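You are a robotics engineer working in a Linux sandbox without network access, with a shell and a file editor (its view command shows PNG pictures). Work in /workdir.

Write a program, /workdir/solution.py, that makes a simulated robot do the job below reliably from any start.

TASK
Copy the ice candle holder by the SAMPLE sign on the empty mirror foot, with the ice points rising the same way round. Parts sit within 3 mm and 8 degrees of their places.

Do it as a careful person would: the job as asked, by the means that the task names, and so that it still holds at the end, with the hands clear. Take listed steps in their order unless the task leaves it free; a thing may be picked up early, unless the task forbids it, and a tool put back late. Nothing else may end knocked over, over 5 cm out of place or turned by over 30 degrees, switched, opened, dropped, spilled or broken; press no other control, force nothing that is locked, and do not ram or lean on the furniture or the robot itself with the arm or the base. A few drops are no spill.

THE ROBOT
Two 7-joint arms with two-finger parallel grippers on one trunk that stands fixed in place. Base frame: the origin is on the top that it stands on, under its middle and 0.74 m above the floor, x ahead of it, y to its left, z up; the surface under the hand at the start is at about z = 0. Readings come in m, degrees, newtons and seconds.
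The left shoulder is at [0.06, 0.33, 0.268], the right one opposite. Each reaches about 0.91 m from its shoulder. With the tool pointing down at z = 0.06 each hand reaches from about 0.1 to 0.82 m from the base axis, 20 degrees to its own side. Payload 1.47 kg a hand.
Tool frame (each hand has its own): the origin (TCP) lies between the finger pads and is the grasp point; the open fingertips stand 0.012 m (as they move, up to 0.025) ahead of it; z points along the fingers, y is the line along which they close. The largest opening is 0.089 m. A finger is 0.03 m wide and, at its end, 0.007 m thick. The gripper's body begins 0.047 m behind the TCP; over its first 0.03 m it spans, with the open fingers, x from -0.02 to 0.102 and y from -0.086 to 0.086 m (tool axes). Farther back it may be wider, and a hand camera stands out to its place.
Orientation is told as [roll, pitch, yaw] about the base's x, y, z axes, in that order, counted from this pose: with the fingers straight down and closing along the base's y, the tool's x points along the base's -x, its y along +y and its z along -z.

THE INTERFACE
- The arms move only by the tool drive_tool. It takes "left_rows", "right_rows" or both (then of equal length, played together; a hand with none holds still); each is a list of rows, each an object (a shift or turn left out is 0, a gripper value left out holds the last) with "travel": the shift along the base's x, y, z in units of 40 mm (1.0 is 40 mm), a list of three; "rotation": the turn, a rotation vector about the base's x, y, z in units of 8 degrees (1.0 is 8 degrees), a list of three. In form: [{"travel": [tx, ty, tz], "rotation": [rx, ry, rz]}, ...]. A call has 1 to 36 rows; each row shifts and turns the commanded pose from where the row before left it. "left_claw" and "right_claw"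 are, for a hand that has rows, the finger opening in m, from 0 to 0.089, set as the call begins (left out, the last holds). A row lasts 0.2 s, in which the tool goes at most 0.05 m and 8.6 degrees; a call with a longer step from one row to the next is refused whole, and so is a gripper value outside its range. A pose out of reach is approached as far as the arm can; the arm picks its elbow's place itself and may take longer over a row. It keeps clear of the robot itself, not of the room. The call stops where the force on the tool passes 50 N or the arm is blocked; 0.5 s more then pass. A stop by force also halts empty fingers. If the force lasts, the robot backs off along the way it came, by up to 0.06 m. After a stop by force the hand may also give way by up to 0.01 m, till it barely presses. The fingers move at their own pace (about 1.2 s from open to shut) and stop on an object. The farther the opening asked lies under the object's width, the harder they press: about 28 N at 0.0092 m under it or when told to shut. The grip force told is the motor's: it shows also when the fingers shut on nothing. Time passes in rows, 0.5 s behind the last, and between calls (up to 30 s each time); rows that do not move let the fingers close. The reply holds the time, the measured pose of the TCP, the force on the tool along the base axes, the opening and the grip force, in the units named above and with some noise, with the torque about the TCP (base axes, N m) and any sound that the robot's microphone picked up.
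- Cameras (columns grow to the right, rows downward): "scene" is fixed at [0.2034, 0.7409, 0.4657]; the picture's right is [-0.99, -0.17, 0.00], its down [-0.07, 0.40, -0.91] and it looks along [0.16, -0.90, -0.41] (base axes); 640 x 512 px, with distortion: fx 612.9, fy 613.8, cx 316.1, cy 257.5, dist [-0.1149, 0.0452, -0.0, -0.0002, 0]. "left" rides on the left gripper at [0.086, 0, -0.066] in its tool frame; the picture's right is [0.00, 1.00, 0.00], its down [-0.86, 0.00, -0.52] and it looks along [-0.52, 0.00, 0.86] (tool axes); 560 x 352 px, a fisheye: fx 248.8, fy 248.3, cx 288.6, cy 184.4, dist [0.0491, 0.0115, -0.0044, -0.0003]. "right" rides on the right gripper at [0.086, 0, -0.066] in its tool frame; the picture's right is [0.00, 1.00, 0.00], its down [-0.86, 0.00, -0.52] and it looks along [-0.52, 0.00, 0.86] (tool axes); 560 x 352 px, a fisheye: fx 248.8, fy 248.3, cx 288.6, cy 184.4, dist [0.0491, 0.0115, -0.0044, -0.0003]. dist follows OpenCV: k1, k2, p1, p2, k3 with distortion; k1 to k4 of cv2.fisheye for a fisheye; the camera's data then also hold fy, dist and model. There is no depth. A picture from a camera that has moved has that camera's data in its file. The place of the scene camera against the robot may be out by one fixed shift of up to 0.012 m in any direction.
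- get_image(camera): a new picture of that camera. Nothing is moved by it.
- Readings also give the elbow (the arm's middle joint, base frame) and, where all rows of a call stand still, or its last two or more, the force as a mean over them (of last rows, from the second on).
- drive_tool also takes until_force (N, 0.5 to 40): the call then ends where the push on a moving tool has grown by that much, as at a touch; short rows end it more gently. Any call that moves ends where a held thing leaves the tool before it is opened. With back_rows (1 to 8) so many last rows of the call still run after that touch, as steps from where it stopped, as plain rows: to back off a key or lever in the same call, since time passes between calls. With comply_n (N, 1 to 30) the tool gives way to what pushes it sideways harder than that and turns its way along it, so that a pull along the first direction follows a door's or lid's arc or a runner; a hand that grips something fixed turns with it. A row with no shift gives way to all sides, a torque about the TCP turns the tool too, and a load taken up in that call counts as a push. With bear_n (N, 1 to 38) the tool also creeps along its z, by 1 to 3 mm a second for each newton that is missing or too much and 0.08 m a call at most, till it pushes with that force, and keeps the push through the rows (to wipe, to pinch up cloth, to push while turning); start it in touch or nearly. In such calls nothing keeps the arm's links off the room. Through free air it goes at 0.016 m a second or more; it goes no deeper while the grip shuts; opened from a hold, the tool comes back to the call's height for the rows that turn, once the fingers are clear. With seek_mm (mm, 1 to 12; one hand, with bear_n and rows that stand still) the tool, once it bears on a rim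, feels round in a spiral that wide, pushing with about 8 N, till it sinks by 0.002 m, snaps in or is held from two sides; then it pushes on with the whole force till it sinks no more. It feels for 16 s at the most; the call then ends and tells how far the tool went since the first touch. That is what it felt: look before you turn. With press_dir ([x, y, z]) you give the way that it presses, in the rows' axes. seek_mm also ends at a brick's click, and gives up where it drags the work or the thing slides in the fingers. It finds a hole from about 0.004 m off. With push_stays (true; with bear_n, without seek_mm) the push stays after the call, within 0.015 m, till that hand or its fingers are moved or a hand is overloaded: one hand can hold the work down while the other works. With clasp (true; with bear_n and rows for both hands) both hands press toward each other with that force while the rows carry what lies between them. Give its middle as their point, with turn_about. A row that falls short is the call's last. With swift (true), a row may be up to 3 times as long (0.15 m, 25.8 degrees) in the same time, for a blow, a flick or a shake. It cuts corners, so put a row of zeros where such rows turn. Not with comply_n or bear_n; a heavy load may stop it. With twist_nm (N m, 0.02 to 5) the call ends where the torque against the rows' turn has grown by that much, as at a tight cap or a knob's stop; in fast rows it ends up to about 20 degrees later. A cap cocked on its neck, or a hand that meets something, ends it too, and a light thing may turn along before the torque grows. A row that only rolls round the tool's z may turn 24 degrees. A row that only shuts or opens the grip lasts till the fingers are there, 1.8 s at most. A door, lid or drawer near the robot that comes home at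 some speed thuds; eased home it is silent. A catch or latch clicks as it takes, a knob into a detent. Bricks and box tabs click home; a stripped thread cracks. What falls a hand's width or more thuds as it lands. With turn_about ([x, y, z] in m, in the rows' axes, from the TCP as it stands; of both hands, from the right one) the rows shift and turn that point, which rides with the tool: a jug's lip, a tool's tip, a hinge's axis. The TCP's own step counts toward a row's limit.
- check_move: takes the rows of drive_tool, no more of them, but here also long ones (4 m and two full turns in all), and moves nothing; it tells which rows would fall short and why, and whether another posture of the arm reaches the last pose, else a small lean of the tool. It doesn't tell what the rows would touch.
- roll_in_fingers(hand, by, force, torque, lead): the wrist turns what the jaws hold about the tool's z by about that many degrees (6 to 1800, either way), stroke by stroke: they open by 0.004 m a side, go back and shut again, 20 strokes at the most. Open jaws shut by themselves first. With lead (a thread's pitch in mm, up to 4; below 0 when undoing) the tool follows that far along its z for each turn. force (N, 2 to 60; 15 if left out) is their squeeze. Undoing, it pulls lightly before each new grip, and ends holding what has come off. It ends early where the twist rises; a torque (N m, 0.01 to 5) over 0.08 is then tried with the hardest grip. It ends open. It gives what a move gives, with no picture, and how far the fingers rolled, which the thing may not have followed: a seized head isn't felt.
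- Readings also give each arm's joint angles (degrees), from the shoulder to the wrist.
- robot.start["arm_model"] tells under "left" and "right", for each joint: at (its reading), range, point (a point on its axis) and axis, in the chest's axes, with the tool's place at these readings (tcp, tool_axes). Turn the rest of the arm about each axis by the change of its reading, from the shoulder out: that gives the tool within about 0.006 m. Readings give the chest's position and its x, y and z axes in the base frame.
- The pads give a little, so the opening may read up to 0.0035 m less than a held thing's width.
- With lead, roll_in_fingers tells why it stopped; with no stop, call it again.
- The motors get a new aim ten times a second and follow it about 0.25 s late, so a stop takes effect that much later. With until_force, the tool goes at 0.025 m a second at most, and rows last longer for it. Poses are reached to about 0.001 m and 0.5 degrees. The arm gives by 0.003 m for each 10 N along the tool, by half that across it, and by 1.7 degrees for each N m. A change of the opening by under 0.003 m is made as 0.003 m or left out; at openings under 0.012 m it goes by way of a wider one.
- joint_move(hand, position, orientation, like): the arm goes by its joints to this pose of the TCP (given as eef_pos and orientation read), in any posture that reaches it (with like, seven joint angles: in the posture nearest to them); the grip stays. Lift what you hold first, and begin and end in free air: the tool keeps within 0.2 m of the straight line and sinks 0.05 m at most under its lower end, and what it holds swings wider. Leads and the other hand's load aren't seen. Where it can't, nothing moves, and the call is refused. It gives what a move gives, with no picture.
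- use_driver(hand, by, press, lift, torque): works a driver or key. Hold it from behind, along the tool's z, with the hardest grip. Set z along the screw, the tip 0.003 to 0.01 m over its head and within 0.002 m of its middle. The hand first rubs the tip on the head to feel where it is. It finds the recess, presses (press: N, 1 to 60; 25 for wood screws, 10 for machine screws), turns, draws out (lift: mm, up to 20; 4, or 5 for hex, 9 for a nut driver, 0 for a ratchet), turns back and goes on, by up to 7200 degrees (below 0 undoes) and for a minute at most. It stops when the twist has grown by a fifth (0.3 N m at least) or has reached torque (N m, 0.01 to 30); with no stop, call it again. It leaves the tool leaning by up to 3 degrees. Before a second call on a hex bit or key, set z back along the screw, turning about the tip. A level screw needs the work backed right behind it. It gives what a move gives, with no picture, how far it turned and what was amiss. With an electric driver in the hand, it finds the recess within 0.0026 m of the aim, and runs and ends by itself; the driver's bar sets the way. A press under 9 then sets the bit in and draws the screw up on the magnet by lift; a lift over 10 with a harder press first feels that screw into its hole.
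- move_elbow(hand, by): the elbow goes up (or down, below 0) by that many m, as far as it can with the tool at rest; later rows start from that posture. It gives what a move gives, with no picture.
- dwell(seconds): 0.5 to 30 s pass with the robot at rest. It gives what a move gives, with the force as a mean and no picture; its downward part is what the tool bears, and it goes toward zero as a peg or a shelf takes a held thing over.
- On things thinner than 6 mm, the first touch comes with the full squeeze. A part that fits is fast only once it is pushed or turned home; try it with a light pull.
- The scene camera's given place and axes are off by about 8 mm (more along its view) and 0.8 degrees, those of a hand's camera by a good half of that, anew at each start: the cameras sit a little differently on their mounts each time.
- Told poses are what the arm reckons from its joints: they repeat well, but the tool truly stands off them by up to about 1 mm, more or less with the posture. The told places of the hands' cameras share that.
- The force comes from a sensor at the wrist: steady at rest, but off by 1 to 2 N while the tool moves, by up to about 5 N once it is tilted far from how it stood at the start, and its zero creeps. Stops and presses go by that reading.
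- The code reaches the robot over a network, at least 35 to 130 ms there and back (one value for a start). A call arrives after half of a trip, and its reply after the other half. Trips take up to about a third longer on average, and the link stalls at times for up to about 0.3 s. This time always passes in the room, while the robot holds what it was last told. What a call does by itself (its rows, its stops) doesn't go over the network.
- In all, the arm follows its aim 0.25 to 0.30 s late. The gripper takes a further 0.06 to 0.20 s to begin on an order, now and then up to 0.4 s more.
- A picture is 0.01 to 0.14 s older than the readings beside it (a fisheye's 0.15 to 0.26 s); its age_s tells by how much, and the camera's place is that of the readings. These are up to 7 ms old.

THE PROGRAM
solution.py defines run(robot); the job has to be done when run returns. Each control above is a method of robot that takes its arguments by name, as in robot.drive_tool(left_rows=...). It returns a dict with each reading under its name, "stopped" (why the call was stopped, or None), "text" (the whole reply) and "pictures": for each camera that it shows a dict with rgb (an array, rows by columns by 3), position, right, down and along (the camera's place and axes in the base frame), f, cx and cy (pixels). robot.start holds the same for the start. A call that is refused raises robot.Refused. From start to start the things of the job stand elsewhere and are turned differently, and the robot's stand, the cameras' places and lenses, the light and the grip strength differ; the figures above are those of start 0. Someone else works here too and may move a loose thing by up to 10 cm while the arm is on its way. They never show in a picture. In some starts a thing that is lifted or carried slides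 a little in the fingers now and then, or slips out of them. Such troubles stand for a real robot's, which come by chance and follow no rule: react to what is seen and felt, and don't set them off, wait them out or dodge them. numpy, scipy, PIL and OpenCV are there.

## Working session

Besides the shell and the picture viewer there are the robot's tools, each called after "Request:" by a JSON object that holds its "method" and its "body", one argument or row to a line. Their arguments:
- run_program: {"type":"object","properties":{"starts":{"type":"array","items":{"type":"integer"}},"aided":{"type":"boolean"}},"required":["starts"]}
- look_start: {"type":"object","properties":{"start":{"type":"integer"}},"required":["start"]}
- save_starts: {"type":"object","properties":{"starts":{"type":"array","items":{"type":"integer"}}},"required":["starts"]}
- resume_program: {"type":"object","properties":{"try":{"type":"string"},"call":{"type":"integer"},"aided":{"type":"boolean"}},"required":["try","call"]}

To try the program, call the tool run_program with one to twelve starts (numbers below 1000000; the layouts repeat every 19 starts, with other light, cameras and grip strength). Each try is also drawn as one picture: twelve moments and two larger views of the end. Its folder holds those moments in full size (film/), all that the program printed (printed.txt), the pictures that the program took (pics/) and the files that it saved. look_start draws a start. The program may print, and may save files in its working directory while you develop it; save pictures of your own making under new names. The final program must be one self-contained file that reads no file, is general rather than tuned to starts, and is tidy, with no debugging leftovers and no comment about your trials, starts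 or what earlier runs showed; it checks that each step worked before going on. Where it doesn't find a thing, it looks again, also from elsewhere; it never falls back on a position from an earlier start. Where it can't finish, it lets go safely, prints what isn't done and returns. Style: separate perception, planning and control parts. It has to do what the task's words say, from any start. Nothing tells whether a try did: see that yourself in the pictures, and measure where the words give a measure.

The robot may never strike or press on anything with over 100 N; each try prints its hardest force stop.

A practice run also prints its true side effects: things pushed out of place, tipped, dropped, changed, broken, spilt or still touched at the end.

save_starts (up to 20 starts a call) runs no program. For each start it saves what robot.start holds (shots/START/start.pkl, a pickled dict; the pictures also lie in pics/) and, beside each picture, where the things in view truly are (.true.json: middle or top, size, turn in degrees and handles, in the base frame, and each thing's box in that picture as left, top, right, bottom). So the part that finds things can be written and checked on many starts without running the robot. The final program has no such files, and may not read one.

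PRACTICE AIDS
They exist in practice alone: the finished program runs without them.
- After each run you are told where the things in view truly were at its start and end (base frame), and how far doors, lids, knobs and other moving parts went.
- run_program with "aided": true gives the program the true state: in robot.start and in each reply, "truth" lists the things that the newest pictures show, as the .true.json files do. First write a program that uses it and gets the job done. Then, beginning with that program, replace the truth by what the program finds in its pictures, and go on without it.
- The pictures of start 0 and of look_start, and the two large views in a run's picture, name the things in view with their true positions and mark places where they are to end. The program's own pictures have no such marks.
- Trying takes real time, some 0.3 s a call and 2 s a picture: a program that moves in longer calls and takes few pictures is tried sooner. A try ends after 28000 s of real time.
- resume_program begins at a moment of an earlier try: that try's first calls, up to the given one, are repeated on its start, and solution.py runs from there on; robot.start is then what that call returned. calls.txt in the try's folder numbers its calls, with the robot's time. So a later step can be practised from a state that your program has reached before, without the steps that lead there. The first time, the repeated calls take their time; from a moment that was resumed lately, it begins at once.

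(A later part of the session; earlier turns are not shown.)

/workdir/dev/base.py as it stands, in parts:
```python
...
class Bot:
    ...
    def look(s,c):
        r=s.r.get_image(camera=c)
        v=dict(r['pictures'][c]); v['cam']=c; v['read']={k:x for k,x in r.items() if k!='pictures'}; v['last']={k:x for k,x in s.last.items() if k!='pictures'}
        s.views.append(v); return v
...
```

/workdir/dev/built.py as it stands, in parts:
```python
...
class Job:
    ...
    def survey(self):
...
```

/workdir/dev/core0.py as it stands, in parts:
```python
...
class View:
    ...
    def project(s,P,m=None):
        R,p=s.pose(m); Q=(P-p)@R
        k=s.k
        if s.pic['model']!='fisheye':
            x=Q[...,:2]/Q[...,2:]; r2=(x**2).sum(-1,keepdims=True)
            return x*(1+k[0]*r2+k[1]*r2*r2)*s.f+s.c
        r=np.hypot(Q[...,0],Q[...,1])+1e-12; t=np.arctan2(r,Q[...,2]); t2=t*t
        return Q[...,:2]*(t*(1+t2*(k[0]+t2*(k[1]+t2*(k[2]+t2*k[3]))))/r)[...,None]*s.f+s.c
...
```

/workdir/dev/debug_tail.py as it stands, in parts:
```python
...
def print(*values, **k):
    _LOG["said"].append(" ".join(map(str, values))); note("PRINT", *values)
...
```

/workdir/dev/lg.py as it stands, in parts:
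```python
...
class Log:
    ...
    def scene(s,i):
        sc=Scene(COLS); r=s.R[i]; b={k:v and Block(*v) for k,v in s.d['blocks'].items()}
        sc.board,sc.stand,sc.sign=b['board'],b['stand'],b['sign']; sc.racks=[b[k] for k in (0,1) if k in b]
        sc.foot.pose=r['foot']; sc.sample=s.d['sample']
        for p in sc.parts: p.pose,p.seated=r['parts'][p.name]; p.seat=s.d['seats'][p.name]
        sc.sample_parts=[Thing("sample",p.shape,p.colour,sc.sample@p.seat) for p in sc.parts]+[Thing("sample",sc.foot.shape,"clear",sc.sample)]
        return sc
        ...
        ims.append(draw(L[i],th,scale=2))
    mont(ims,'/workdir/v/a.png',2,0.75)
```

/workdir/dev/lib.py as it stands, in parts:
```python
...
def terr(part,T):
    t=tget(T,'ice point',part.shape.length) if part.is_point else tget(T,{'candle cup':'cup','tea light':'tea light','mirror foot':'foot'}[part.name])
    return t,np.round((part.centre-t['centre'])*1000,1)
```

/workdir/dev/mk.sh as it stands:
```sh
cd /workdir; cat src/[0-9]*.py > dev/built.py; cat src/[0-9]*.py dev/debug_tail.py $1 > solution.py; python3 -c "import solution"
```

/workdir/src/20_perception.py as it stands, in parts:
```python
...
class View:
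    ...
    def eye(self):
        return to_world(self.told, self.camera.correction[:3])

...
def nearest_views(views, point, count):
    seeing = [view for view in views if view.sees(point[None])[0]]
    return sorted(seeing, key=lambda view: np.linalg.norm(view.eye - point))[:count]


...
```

```bash
cd /workdir && sed -n '/FORCED DROP candle/,$p' runs/021_start64/notes.txt | grep "candle\|TROUBLE\|SOUND\|grip\|aside\|pushed" | grep -v "seated?\|_grip" | cut -c1-215 | head -14; echo; sed -n '/FORCED DROP 102/,$p' runs/021_start64/notes.txt | grep "102\ mm\|TROUBLE\|SOUND\|grip\|aside\|pushed\|down" | grep -v "PRINT\|seated?\|_grip" | cut -c1-215 | head -50
```

```text
  579 v84 FORCED DROP candle cu at [309.5 13.1 167.5] tilt 0.0 | err [-1.5 0.11 0.50] true tilt 0 0.05471
  579 v84 SOUND heard: thud
  584 v84 TROUBLE the candle cup slipped out of the fingers
  584 v84 PRINT Setback: the candle cup slipped out of the fingers.
  635 v98 found candle cup nowhere
  635 v98 PRINT Setback: the candle cup is not in sight.
  719 v112 found candle cup nowhere
  719 v112 PRINT Setback: the candle cup is not in sight.
  800 v126 found candle cup nowhere
  800 v126 PRINT Setback: the candle cup is not in sight.
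  883 v140 found candle cup nowhere
  883 v140 PRINT Setback: the candle cup is not in sight.
  966 v154 found candle cup nowhere
  966 v154 PRINT Setback: the candle cup is not in sight.

 1639 v260 FORCED DROP 102 mm te at [274.0 -79.8 188.2] tilt 0.0 | err [0.01 -0.82 0.22] true tilt 0 yawerr -0 0.1358
 1644 v260 TROUBLE the 102 mm teal ice point slipped out of the fingers
 1696 v274 found 102 mm te at [200.4 -12.7 16.4] tilt 98.8 | err [0.43 0.30 0.43] true tilt 98
 1730 v274 plan 102 mm teal ice point lay 6636 right lay cost 5.97 open 0.041 len 0.028 pick [230.5 -30.7 41.7] yaw 152 lean [-4.0 8.8] place [392.0 -169.5 37.7] yaw -90 lean [0.00 0.00]
 1734 v275 close 0.8899 0.6463 102 mm te at [200.7 -12.8 17.7] tilt 100.6 | err [0.73 0.19 1.7] true tilt 98 up [-0.98 -0.08 -0.18]
 1738 v276 close 0.8711 0.6807 102 mm te at [200.7 -12.7 17.4] tilt 99.4 | err [0.72 0.31 1.4] true tilt 98 up [-0.57 0.81 -0.16]
 1745 v276 grip 0.0233 0.02309 [-0.43 -0.06 -0.01] [-0.80 -0.80 0.00]
 1752 v277 in hand [-0.45 0.14 1.3] [-0.01 -6.0 0.02] 0.6592 0.8446 0.0233 102 mm te at [391.7 -268.4 150.2] tilt 83.9 | err [0.66 0.57 5.2] true tilt 89
 1762 v279 down [-0.18 0.43 8.0]
 1767 v280 in hand [-0.05 -0.03 0.00] [-0.00 -0.04 0.00] 0.7911 0.7896 0.0229 102 mm te at [361.2 -297.9 147.0] tilt 90.0 | err [0.25 0.09 5.0] true tilt 95
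 1776 v282 down [0.06 0.11 8.4]
 1781 v283 in hand [-0.03 -0.01 0.02] [-0.00 -0.04 0.00] 0.7863 0.823 0.0229 102 mm te at [362.0 -297.9 146.6] tilt 90.1 | err [-0.01 0.14 4.6] true tilt 95
 1791 v285 down [-0.02 0.39 8.0]
 1791 v285 TROUBLE the 102 mm teal ice point met something on its way down
 1791 v285 aside None
 1805 v285 down [0.35 -0.48 6.8]
 1863 v300 found 102 mm te at [201.0 -14.8 16.6] tilt 98.8 | err [-0.04 -0.77 0.57] true tilt 98
 1863 v300 plan 102 mm teal ice point lay 6530 left lay cost 6.11 open 0.041 len 0.030 pick [217.8 -26.1 39.7] yaw 151 lean [-4.4 8.8] place [259.8 64.4 37.8] yaw -120 lean [-0.00 0.00]
 1896 v301 close 0.9091 0.694 102 mm te at [200.9 -14.8 17.2] tilt 100.6 | err [-0.10 -0.80 1.2] true tilt 98 up [-0.98 -0.06 -0.18]
 1900 v302 close 0.9037 0.6993 102 mm te at [201.0 -14.8 17.1] tilt 99.2 | err [-0.04 -0.79 1.1] true tilt 98 up [-0.98 -0.07 -0.16]
 1906 v302 grip 0.0229 0.02309 [0.28 -0.36 0.17] [-0.10 0.10 0.20]
 1913 v303 in hand [-0.18 0.29 -0.06] [0.01 -0.06 -0.01] 0.7493 0.8555 0.0229 102 mm te at [188.1 73.6 147.4] tilt 90.0 | err [0.13 0.61 0.36] true tilt 89
 1923 v305 down [0.09 0.52 6.6]
 1928 v306 in hand [-0.98 0.07 1.5] [0.01 -0.29 0.16] 0.7365 0.8571 0.0229 102 mm te at [187.5 73.3 145.3] tilt 89.7 | err [-0.50 -0.68 -0.74] true tilt 89
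 1939 v308 down [0.27 0.11 5.2]
 1943 v309 plan 102 mm teal ice point stand 8876 left stand cost 4.23 open 0.041 len 0.019 pick [248.5 44.9 38.8] yaw 60 lean [0.00 -30.0] place [402.4 -190.0 58.0] yaw 60 lean [-0.00 60.0]
 1966 v310 close 0.9612 0.7127 102 mm te at [248.4 44.1 18.5] tilt 89.5 | err [-0.61 0.14 0.50] true tilt 90 up [-1.00 0.02 0.01]
 1970 v311 close 0.8553 0.7385 102 mm te at [248.4 44.5 18.5] tilt 89.7 | err [-0.63 0.47 0.47] true tilt 90 up [-1.00 0.01 0.01]
 1974 v311 TROUBLE the fingers met something at the 102 mm teal ice point
 2023 v325 found 102 mm te at [248.7 44.7 18.1] tilt 90.1 | err [-0.27 0.71 0.09] true tilt 90
 2056 v325 plan 102 mm teal ice point stand 9158 left stand cost 4.31 open 0.041 len 0.018 pick [249.7 45.3 39.3] yaw 60 lean [1.4 -30.1] place [402.6 -189.6 58.0] yaw 60 lean [-0.00 60.0]
 2061 v326 close 0.9665 0.7131 102 mm te at [249.1 44.2 19.1] tilt 88.9 | err [0.06 0.19 1.1] true tilt 90 up [-1.00 0.02 0.02]
 2065 v327 close 0.8409 0.7172 102 mm te at [248.8 44.7 18.0] tilt 89.8 | err [-0.22 0.70 0.05] true tilt 90 up [-1.00 0.01 0.00]
 2069 v327 TROUBLE the fingers met something at the 102 mm teal ice point
 2118 v341 found 102 mm te at [248.8 44.5 17.7] tilt 89.6 | err [-0.20 0.51 -0.32] true tilt 90
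 2118 v341 plan 102 mm teal ice point stand 8956 right stand cost 4.46 open 0.041 len 0.015 pick [229.4 9.7 38.5] yaw -120 lean [-1.2 19.6] place [392.0 -228.6 99.0] yaw 90 lean [0.00 -70.0]
 2153 v342 close 0.9425 0.6667 102 mm te at [249.1 44.9 19.2] tilt 88.2 | err [0.10 0.94 1.2] true tilt 90 up [-1.00 0.01 0.03]
 2157 v343 close 0.8486 0.6857 102 mm te at [248.9 44.6 19.4] tilt 89.9 | err [-0.05 0.64 1.4] true tilt 90 up [-1.00 0.00 0.00]
 2163 v343 grip 0.0233 0.02309 [0.68 0.33 -0.05] [-0.80 -1.4 0.50]
 2172 v344 in hand [-0.26 0.14 0.35] [0.01 -0.20 0.00] 0.7022 0.6982 0.0233 102 mm te at [331.9 -147.3 188.8] tilt 0.3 | err [-0.05 -0.27 0.78] true tilt 0 yawerr 0
 2183 v346 down [0.37 0.24 0.20]
 2188 v347 plan 102 mm teal ice point seat 1080 right seat cost 1.08 open 0.038 len 0.022 pick [392.0 -208.0 101.0] yaw 180 lean [0.00 0.00] place [322.1 -2.3 111.5] yaw -180 lean [0.00 0.00]
 2193 v348 close 0.9503 0.6838 102 mm te at [391.4 -207.7 59.0] tilt 0.0 | err [-0.57 -0.66 -0.01] true tilt 0 yawerr -3 up [0.00 0.00 1.00]
 2196 v349 close 0.9452 0.667 102 mm te at [391.6 -207.2 59.1] tilt 0.0 | err [-0.35 -0.23 0.08] true tilt 0 yawerr -1 up [0.00 0.00 1.00]
 2203 v349 grip 0.02 0.02 [0.10 0.15 0.22] [-0.40 -1.2 0.60]
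 2209 v350 in hand [-0.13 0.08 -0.22] [0.02 0.08 0.01] 0.7206 0.7525 0.02 102 mm te at [231.5 -32.8 187.8] tilt 0.2 | err [-0.46 0.17 -0.23] true tilt 0 yawerr 0
 2218 v352 in hand [-0.03 0.11 -0.10] [-0.02 0.07 0.00] 0.7513 0.7587 0.02 102 mm te at [232.3 -32.2 187.6] tilt 0.1 | err [-0.69 -0.25 0.59] true tilt 0 yawerr 1
 2228 v354 in hand [0.00 0.04 -0.03] [-0.04 0.05 0.00] 0.7487 0.7489 0.02 102 mm te at [232.1 -32.1 187.9] tilt 0.1 | err [-0.93 -0.12 -0.13] true tilt 0 yawerr 0
 2235 v355 TROUBLE the 102 mm teal ice point does not go into its seat
 2235 v355 aside right stand cost 1.10 open 0.038 len 0.022 pick [323.4 -1.1 162.2] yaw -180 lean [0.00 -0.10] place [392.4 -207.8 100.8] yaw -180 lean [-0.04 -0.20]grep: warning: stray \ before white space
```

```bash
cd /workdir && sed -n '/2209 v350/,/2235 v355 aside/p' runs/021_start64/notes.txt | cut -c1-200; sed -n '/2235 v355 aside/,$p' runs/021_start64/notes.txt | grep "plan\|down\|stopped" | cut -c1-200; grep -n "" runs/021_start64/calls.txt | awk -F'[ :]' 'NR<4'; awk '{print}' runs/021_start64/calls.txt | grep -E " 58[0-9]\.| 58[0-9] " | head; echo; grep -E " 76[5-9]\.| 76[5-9] " runs/021_start63/calls.txt; grep -h "not in sight" -B3 runs/021_start71/notes.txt runs/021_start74/notes.txt | cut -c1-160 | grep -v elbow; grep "90 mm" runs/021_start71/notes.txt | grep "found\|FORCED\|TROUBLE" | tail -9 | cut -c1-160;  grep "66 mm" runs/021_start74/notes.txt | grep "found\|FORCED\|TROUBLE\|close" | head -9 | cut -c1-190
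```

```text
 2209 v350 in hand [-0.13 0.08 -0.22] [0.02 0.08 0.01] 0.7206 0.7525 0.02 102 mm te at [231.5 -32.8 187.8] tilt 0.2 | err [-0.46 0.17 -0.23] true tilt 0 yawerr 0
 2211 v351 foot [0.45 0.08 0.00] -0.08454 0.8883 82
 2214 v351 stopped  [-0.70 -1.4 1.5] [0.10 -0.10 0.00]
 2218 v352 in hand [-0.03 0.11 -0.10] [-0.02 0.07 0.00] 0.7513 0.7587 0.02 102 mm te at [232.3 -32.2 187.6] tilt 0.1 | err [-0.69 -0.25 0.59] true tilt 0 yawerr 1
 2221 v353 foot [-0.14 -0.07 0.00] -0.04854 0.8755 77
 2224 v353 stopped  [-0.60 -1.3 0.60] [0.16 -0.10 0.00]
 2228 v354 in hand [0.00 0.04 -0.03] [-0.04 0.05 0.00] 0.7487 0.7489 0.02 102 mm te at [232.1 -32.1 187.9] tilt 0.1 | err [-0.93 -0.12 -0.13] true tilt 0 yawerr 0
 2231 v355 foot [-0.27 -0.10 0.00] 0.1528 0.8614 77
 2235 v355 stopped  [-0.30 -1.1 1.2] [0.13 -0.10 0.00]
 2235 v355 TROUBLE the 102 mm teal ice point does not go into its seat
 2235 v355 aside right stand cost 1.10 open 0.038 len 0.022 pick [323.4 -1.1 162.2] yaw -180 lean [0.00 -0.10] place [392.4 -207.8 100.8] yaw -180 lean [-0.04 -0.20]
 2248 v355 stopped  [-0.90 -1.3 1.1] [0.16 -0.06 -0.01]
 2248 v355 down [0.21 0.27 0.44]
 2336 v370 plan 102 mm teal ice point seat 1080 right seat cost 1.08 open 0.038 len 0.022 pick [391.7 -208.4 101.2] yaw -120 lean [0.00 0.00] place [322.0 -2.1 111.5] yaw -120 lean [0.00 0.00]
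 2370 v375 stopped  [-0.90 -1.4 1.3] [0.12 -0.03 -0.01]
 2370 v375 down [1.0 0.02 0.43]
1:1 6.4 s drive_tool
2:2 7.6 s move_elbow
3:3 8.9 s move_elbow
304 580.3 s drive_tool
305 581.1 s drive_tool
306 582.7 s drive_tool
307 583.5 s drive_tool
308 588.4 s drive_tool
309 588.4 s get_image
310 589.7 s move_elbow

430 765.2 s drive_tool
431 766.0 s drive_tool
432 767.6 s drive_tool
433 768.5 s drive_tool
  906 v145 found candle cu at [360.0 -4.9 50.0] tilt 0.0 | err [0.03 0.09 -0.00] true tilt 0
  906 v145 found tea light at [360.0 -4.9 89.5] tilt 0.0 | err [1.0 0.09 -0.50] true tilt 0
  906 v145 found mirror fo at [360.0 -4.9 20.2] tilt 0.0 | err [0.03 0.09 0.25] true tilt 0
  906 v145 PRINT Setback: the 90 mm clear ice point is not in sight.
--
  978 v159 found candle cu at [360.1 -4.7 50.0] tilt 0.0 | err [0.08 0.25 -0.00] true tilt 0
  978 v159 found tea light at [360.1 -4.7 89.5] tilt 0.0 | err [1.1 0.25 -0.50] true tilt 0
  978 v159 found mirror fo at [360.1 -4.7 20.2] tilt 0.0 | err [0.08 0.25 0.25] true tilt 0
  978 v159 PRINT Setback: the 90 mm clear ice point is not in sight.
--
  361 v61 found candle cu at [501.5 -155.0 38.9] tilt 0.0 | err [0.46 0.05 -0.07] true tilt 0
  361 v61 found tea light at [392.0 -295.4 25.5] tilt 22.3 | err [1.0 -0.38 0.48] true tilt 21
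  361 v61 found mirror fo at [353.9 25.0 20.3] tilt 0.0 | err [-0.05 0.01 0.25] true tilt 0
  361 v61 PRINT Setback: the 66 mm clear ice point is not in sight.
  596 v98 found 90 mm cle at [303.2 -252.2 57.1] tilt 0.0 | err [1.2 -0.19 0.12] true tilt 0 yawerr -2
  763 v122 found 90 mm cle at [303.7 -253.2 57.1] tilt 0.0 | err [1.7 -1.2 0.13] true tilt 0 yawerr 17
  843 v131 FORCED DROP 90 mm cle at [297.0 -204.2 181.8] tilt 0.0 | err [0.01 0.77 0.84] true tilt 0 yawerr 0 0.2093
  848 v131 TROUBLE the 90 mm clear ice point slipped out of the fingers
  906 v145 found 90 mm clear ice point nowhere
  978 v159 found 90 mm clear ice point nowhere
 1055 v173 found 90 mm cle at [296.8 -167.1 32.7] tilt 100.9 | err [-3.2 -0.11 -17.3] true tilt 48
 1112 v175 TROUBLE the 90 mm clear ice point slipped out of the fingers
 1166 v189 found 90 mm cle at [473.8 -229.9 19.0] tilt 90.2 | err [0.76 0.12 0.96] true tilt 90
   54 v13 found 66 mm cle at [234.0 -128.0 41.1] tilt 0.0 | err [1.0 -0.05 0.06] true tilt 0 yawerr -0
  208 v29 close 0.9779 0.6477 66 mm cle at [233.4 -128.4 41.1] tilt 0.0 | err [-0.57 -0.45 0.07] true tilt 0 yawerr 1 up [0.00 0.00 1.0]
  211 v30 close 0.8175 0.66 66 mm cle at [233.5 -128.3 41.2] tilt 0.0 | err [-0.47 -0.26 0.17] true tilt 0 yawerr -1 up [0.00 -0.00 1.0]
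  226 v31 FORCED DROP 66 mm cle at [359.7 47.1 170.0] tilt 0.1 | err [-0.26 -0.89 1.0] true tilt 0 yawerr 1 0.02284
  230 v31 TROUBLE the 66 mm clear ice point slipped out of the fingers
  280 v45 found 66 mm cle at [359.9 47.9 61.1] tilt 0.0 | err [-0.05 -0.11 9.1] true tilt 0 yawerr 0
  307 v46 close 0.7785 0.4627 66 mm cle at [358.9 44.8 61.1] tilt 0.0 | err [-1.1 -3.2 9.1] true tilt 0 yawerr 2 up [0.00 -0.00 1.00]
  310 v47 close 0.3426 0.2116 66 mm cle at [357.3 43.4 61.1] tilt 0.0 | err [-2.7 -4.6 9.1] true tilt 0 yawerr 5 up [-0.00 -0.00 1.00]
  310 v47 TROUBLE the 66 mm clear ice point is no longer where it was
```

```bash
cd /workdir && cat > dev/x5.py <<'E'


# only look
def _only_survey(self):
    for _ in range(3):
        with suppress(Trouble): self.survey()
    self.arms[self.hand].look()
Job.build = _only_survey
E
sh dev/mk.sh dev/x5.py; grep -E " 84[6-9]\." runs/021_start71/calls.txt; grep -E " 2(29|30)\." runs/021_start74/calls.txt
```

```text
473 847.4 s drive_tool
474 848.2 s drive_tool
475 849.6 s move_elbow
134 229.7 s drive_tool
135 230.5 s drive_tool
```

Request:
{"method": "resume_program", "body": {
  "try": "021_start63",
  "call": 433,
  "aided": true
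}}

```text
start 63: the program ran to its end; ended at 970 s after 108 calls; force stops 0; side effects: none; picture: runs/022_start63/film.png
truly, at the start (base frame, m): empty mirror foot middle [0.324, -0.02, 0.02], turned -89.0 degrees; stemmed candle cup middle [0.337, -0.279, 0.039], turned 1.0 degrees; purple tea light middle [0.456, -0.289, 0.028], turned -78.0 degrees; clear ice point middle [0.142, 0.109, 0.021], turned -87.0 degrees; teal ice point middle [0.118, 0.218, 0.027], turned 97.0 degrees; clear ice point middle [0.214, -0.162, 0.041], turned 10.0 degrees; teal ice point middle [0.157, 0.016, 0.039], turned -102.0 degrees; clear ice point middle [0.261, -0.266, 0.057], turned -89.0 degrees; teal ice point middle [0.26, -0.146, 0.063], turned -89.0 degrees; finished ice candle holder middle [0.412, 0.146, 0.064], turned -89.0 degrees; goblet stand middle [0.375, -0.155, 0.018], turned -89.0 degrees; sample sign middle [0.297, 0.175, 0.022], turned -89.0 degrees; right ice rack middle [0.261, -0.206, 0.016], turned -89.0 degrees; blue project board middle [0.334, -0.02, 0.004], turned -89.0 degrees; left ice rack middle [0.222, 0.144, 0.016], turned -89.0 degrees
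truly, at the end (base frame, m): empty mirror foot middle [0.324, -0.02, 0.02], turned -89.0 degrees; stemmed candle cup middle [0.323, -0.02, 0.05], turned 0.0 degrees; purple tea light middle [0.238, -0.04, 0.021], turned -12.0 degrees; clear ice point middle [0.282, 0.003, 0.04], turned -89.0 degrees; teal ice point middle [0.323, 0.028, 0.046], turned 91.0 degrees; clear ice point middle [0.365, 0.004, 0.052], turned 31.0 degrees; teal ice point middle [0.365, -0.043, 0.058], turned -148.0 degrees; clear ice point middle [0.261, -0.266, 0.057], turned -89.0 degrees; teal ice point middle [0.26, -0.146, 0.063], turned -89.0 degrees; red tape gun middle [0.112, 0.649, 0.029], turned 10.0 degrees; right ice rack middle [0.261, -0.206, 0.016], turned -89.0 degrees
real 639 s, 43 pictures Not done. Not in place: 90 mm clear ice point, 102 mm teal ice point, tea light.
```

Request:
{"method": "resume_program", "body": {
  "try": "021_start64",
  "call": 307,
  "aided": true
}}

```text
start 64: the program ran to its end; ended at 835 s after 104 calls; force stops 0; side effects: none; picture: runs/023_start64/film.png
truly, at the start (base frame, m): empty mirror foot middle [0.364, 0.022, 0.02], turned -90.0 degrees; stemmed candle cup middle [0.388, -0.271, 0.039], turned -115.0 degrees; purple tea light middle [0.478, -0.269, 0.028], turned 20.0 degrees; clear ice point middle [0.181, 0.173, 0.021], turned 47.0 degrees; teal ice point middle [0.245, 0.297, 0.035], turned 103.0 degrees; clear ice point middle [0.233, -0.167, 0.041], turned 46.0 degrees; teal ice point middle [0.25, 0.079, 0.047], turned 103.0 degrees; clear ice point middle [0.299, -0.223, 0.057], turned -90.0 degrees; teal ice point middle [0.299, -0.103, 0.063], turned -90.0 degrees; goblet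 stand middle [0.414, -0.113, 0.018], turned -90.0 degrees; right ice rack middle [0.299, -0.163, 0.016], turned -90.0 degrees; finished ice candle holder middle [0.454, 0.187, 0.064], turned -90.0 degrees; sample sign middle [0.339, 0.217, 0.022], turned -90.0 degrees; blue project board middle [0.374, 0.022, 0.004], turned -90.0 degrees; left ice rack middle [0.264, 0.187, 0.016], turned -90.0 degrees
truly, at the end (base frame, m): empty mirror foot middle [0.364, 0.022, 0.02], turned -90.0 degrees; stemmed candle cup middle [0.31, 0.015, 0.049], turned -110.0 degrees; purple tea light middle [0.478, -0.269, 0.028], turned 20.0 degrees; clear ice point middle [0.322, 0.046, 0.04], turned 30.0 degrees; teal ice point middle [0.364, 0.07, 0.046], turned -30.0 degrees; clear ice point middle [0.405, 0.046, 0.052], turned 30.0 degrees; teal ice point middle [0.405, -0.002, 0.058], turned 90.0 degrees; clear ice point middle [0.299, -0.223, 0.057], turned -90.0 degrees; teal ice point middle [0.299, -0.103, 0.063], turned -90.0 degrees; red tape gun middle [0.162, 0.699, 0.029], turned 10.0 degrees; sample sign middle [0.339, 0.217, 0.022], turned -90.0 degrees; finished ice candle holder middle [0.454, 0.187, 0.064], turned -90.0 degrees
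real 635 s, 43 pictures Not done. Not in place: 90 mm clear ice point, 102 mm teal ice point, candle cup, tea light.
```

Request:
{"method": "resume_program", "body": {
  "try": "021_start71",
  "call": 474,
  "aided": true
}}

```text
start 71: the program ran to its end; ended at 1070 s after 119 calls; force stops 0; side effects: none; picture: runs/024_start71/film.png
truly, at the start (base frame, m): empty mirror foot middle [0.359, -0.005, 0.02], turned -88.0 degrees; stemmed candle cup middle [0.371, -0.142, 0.039], turned 17.0 degrees; purple tea light middle [0.466, 0.002, 0.028], turned 13.0 degrees; clear ice point middle [0.21, 0.15, 0.029], turned 55.0 degrees; teal ice point middle [0.172, 0.225, 0.01], turned -179.0 degrees; clear ice point middle [0.3, -0.192, 0.045], turned -88.0 degrees; teal ice point middle [0.295, 0.094, 0.047], turned -78.0 degrees; clear ice point middle [0.302, -0.252, 0.057], turned -88.0 degrees; teal ice point middle [0.299, -0.132, 0.063], turned -88.0 degrees; goblet stand middle [0.414, -0.138, 0.018], turned -88.0 degrees; right ice rack middle [0.3, -0.192, 0.016], turned -88.0 degrees; blue project board middle [0.369, -0.005, 0.004], turned -88.0 degrees; finished ice candle holder middle [0.444, 0.163, 0.064], turned -88.0 degrees; sample sign middle [0.328, 0.189, 0.022], turned -88.0 degrees; left ice rack middle [0.254, 0.157, 0.016], turned -88.0 degrees
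truly, at the end (base frame, m): empty mirror foot middle [0.36, -0.005, 0.02], turned -88.0 degrees; stemmed candle cup middle [0.36, -0.005, 0.05], turned 27.0 degrees; purple tea light middle [0.359, -0.005, 0.09], turned 179.0 degrees; clear ice point middle [0.317, 0.018, 0.04], turned 32.0 degrees; teal ice point middle [0.358, 0.043, 0.046], turned 92.0 degrees; clear ice point middle [0.4, 0.02, 0.052], turned -88.0 degrees; teal ice point middle [0.402, -0.028, 0.058], turned -88.0 degrees; clear ice point middle [0.3, -0.167, 0.05], turned -88.0 degrees; teal ice point middle [0.298, -0.125, 0.064], turned -88.0 degrees; red tape gun middle [0.162, 0.699, 0.029], turned 10.0 degrees; sample sign middle [0.328, 0.189, 0.022], turned -88.0 degrees; right ice rack middle [0.3, -0.192, 0.016], turned -88.0 degrees
real 769 s, 43 pictures Not done. Not in place: 90 mm clear ice point, 102 mm teal ice point.
```

Request:
{"method": "resume_program", "body": {
  "try": "021_start74",
  "call": 135,
  "aided": true
}}

```text
start 74: the program ran to its end; ended at 433 s after 108 calls; force stops 0; side effects: none; picture: runs/025_start74/film.png
truly, at the start (base frame, m): empty mirror foot middle [0.354, 0.025, 0.02], turned -89.0 degrees; stemmed candle cup middle [0.501, -0.155, 0.039], turned -169.0 degrees; purple tea light middle [0.391, -0.295, 0.025], turned -76.0 degrees; clear ice point middle [0.215, 0.196, 0.029], turned 162.0 degrees; teal ice point middle [0.26, 0.325, 0.035], turned -137.0 degrees; clear ice point middle [0.233, -0.128, 0.041], turned 76.0 degrees; teal ice point middle [0.212, 0.132, 0.047], turned 37.0 degrees; clear ice point middle [0.291, -0.22, 0.057], turned -89.0 degrees; teal ice point middle [0.29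, -0.1, 0.063], turned -89.0 degrees; goblet stand middle [0.405, -0.109, 0.018], turned -89.0 degrees; finished ice candle holder middle [0.442, 0.191, 0.064], turned -89.0 degrees; right ice rack middle [0.291, -0.16, 0.016], turned -89.0 degrees; sample sign middle [0.327, 0.22, 0.022], turned -89.0 degrees; blue project board middle [0.364, 0.025, 0.004], turned -89.0 degrees; left ice rack middle [0.252, 0.189, 0.016], turned -89.0 degrees
truly, at the end (base frame, m): empty mirror foot middle [0.354, 0.025, 0.02], turned -89.0 degrees; stemmed candle cup middle [0.501, -0.155, 0.039], turned -169.0 degrees; purple tea light middle [0.391, -0.295, 0.025], turned -76.0 degrees; clear ice point middle [0.312, 0.048, 0.04], turned 150.0 degrees; teal ice point middle [0.353, 0.073, 0.046], turned -149.0 degrees; clear ice point middle [0.36, 0.048, 0.052], turned 96.0 degrees; teal ice point middle [0.212, 0.132, 0.047], turned 37.0 degrees; clear ice point middle [0.291, -0.22, 0.057], turned -89.0 degrees; teal ice point middle [0.29, -0.1, 0.063], turned -89.0 degrees; red tape gun middle [0.162, 0.699, 0.029], turned 10.0 degrees; sample sign middle [0.327, 0.22, 0.022], turned -89.0 degrees; finished ice candle holder middle [0.442, 0.191, 0.064], turned -89.0 degrees
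real 330 s, 43 pictures Not done. Not in place: 66 mm clear ice point, 78 mm teal ice point, 90 mm clear ice point, 102 mm teal ice point, candle cup, tea light.
```

```bash
cd /workdir/dev && export OMP_NUM_THREADS=1 && cat > t46.py <<'E'
from lg import *
ims=[]
for run,k in (('022_start63',7),('023_start64',6),('024_start71',4),('025_start74',2)):
    L=Log(run); sc=L.scene(14); p=sc.parts[k]; t,_=terr(replace(p,pose=np.eye(4)),L.R[13]['truth']); c=np.array(t['centre']); print(run,c,t['tilt'])
    for v in nearest_views([L[i] for i in range(14)],c,5):
        u=v.project(c); im=cv2.getRectSubPix(v.rgb,(110,110),tuple(map(float,u))); ims.append(cv2.resize(np.uint8(im),None,fx=3,fy=3,interpolation=cv2.INTER_CUBIC))
cv2.imwrite('/workdir/v/a.png',np.vstack([np.hstack(ims[i:i+5]) for i in range(0,20,5)])[...,::-1])
E
python3 t46.py
```

```text
022_start63 [ 0.24 -0.04  0.02] 130
023_start64 [0.31 0.01 0.05] 0
024_start71 [ 0.3  -0.17  0.05] 48
025_start74 [0.36 0.05 0.05] 0
```

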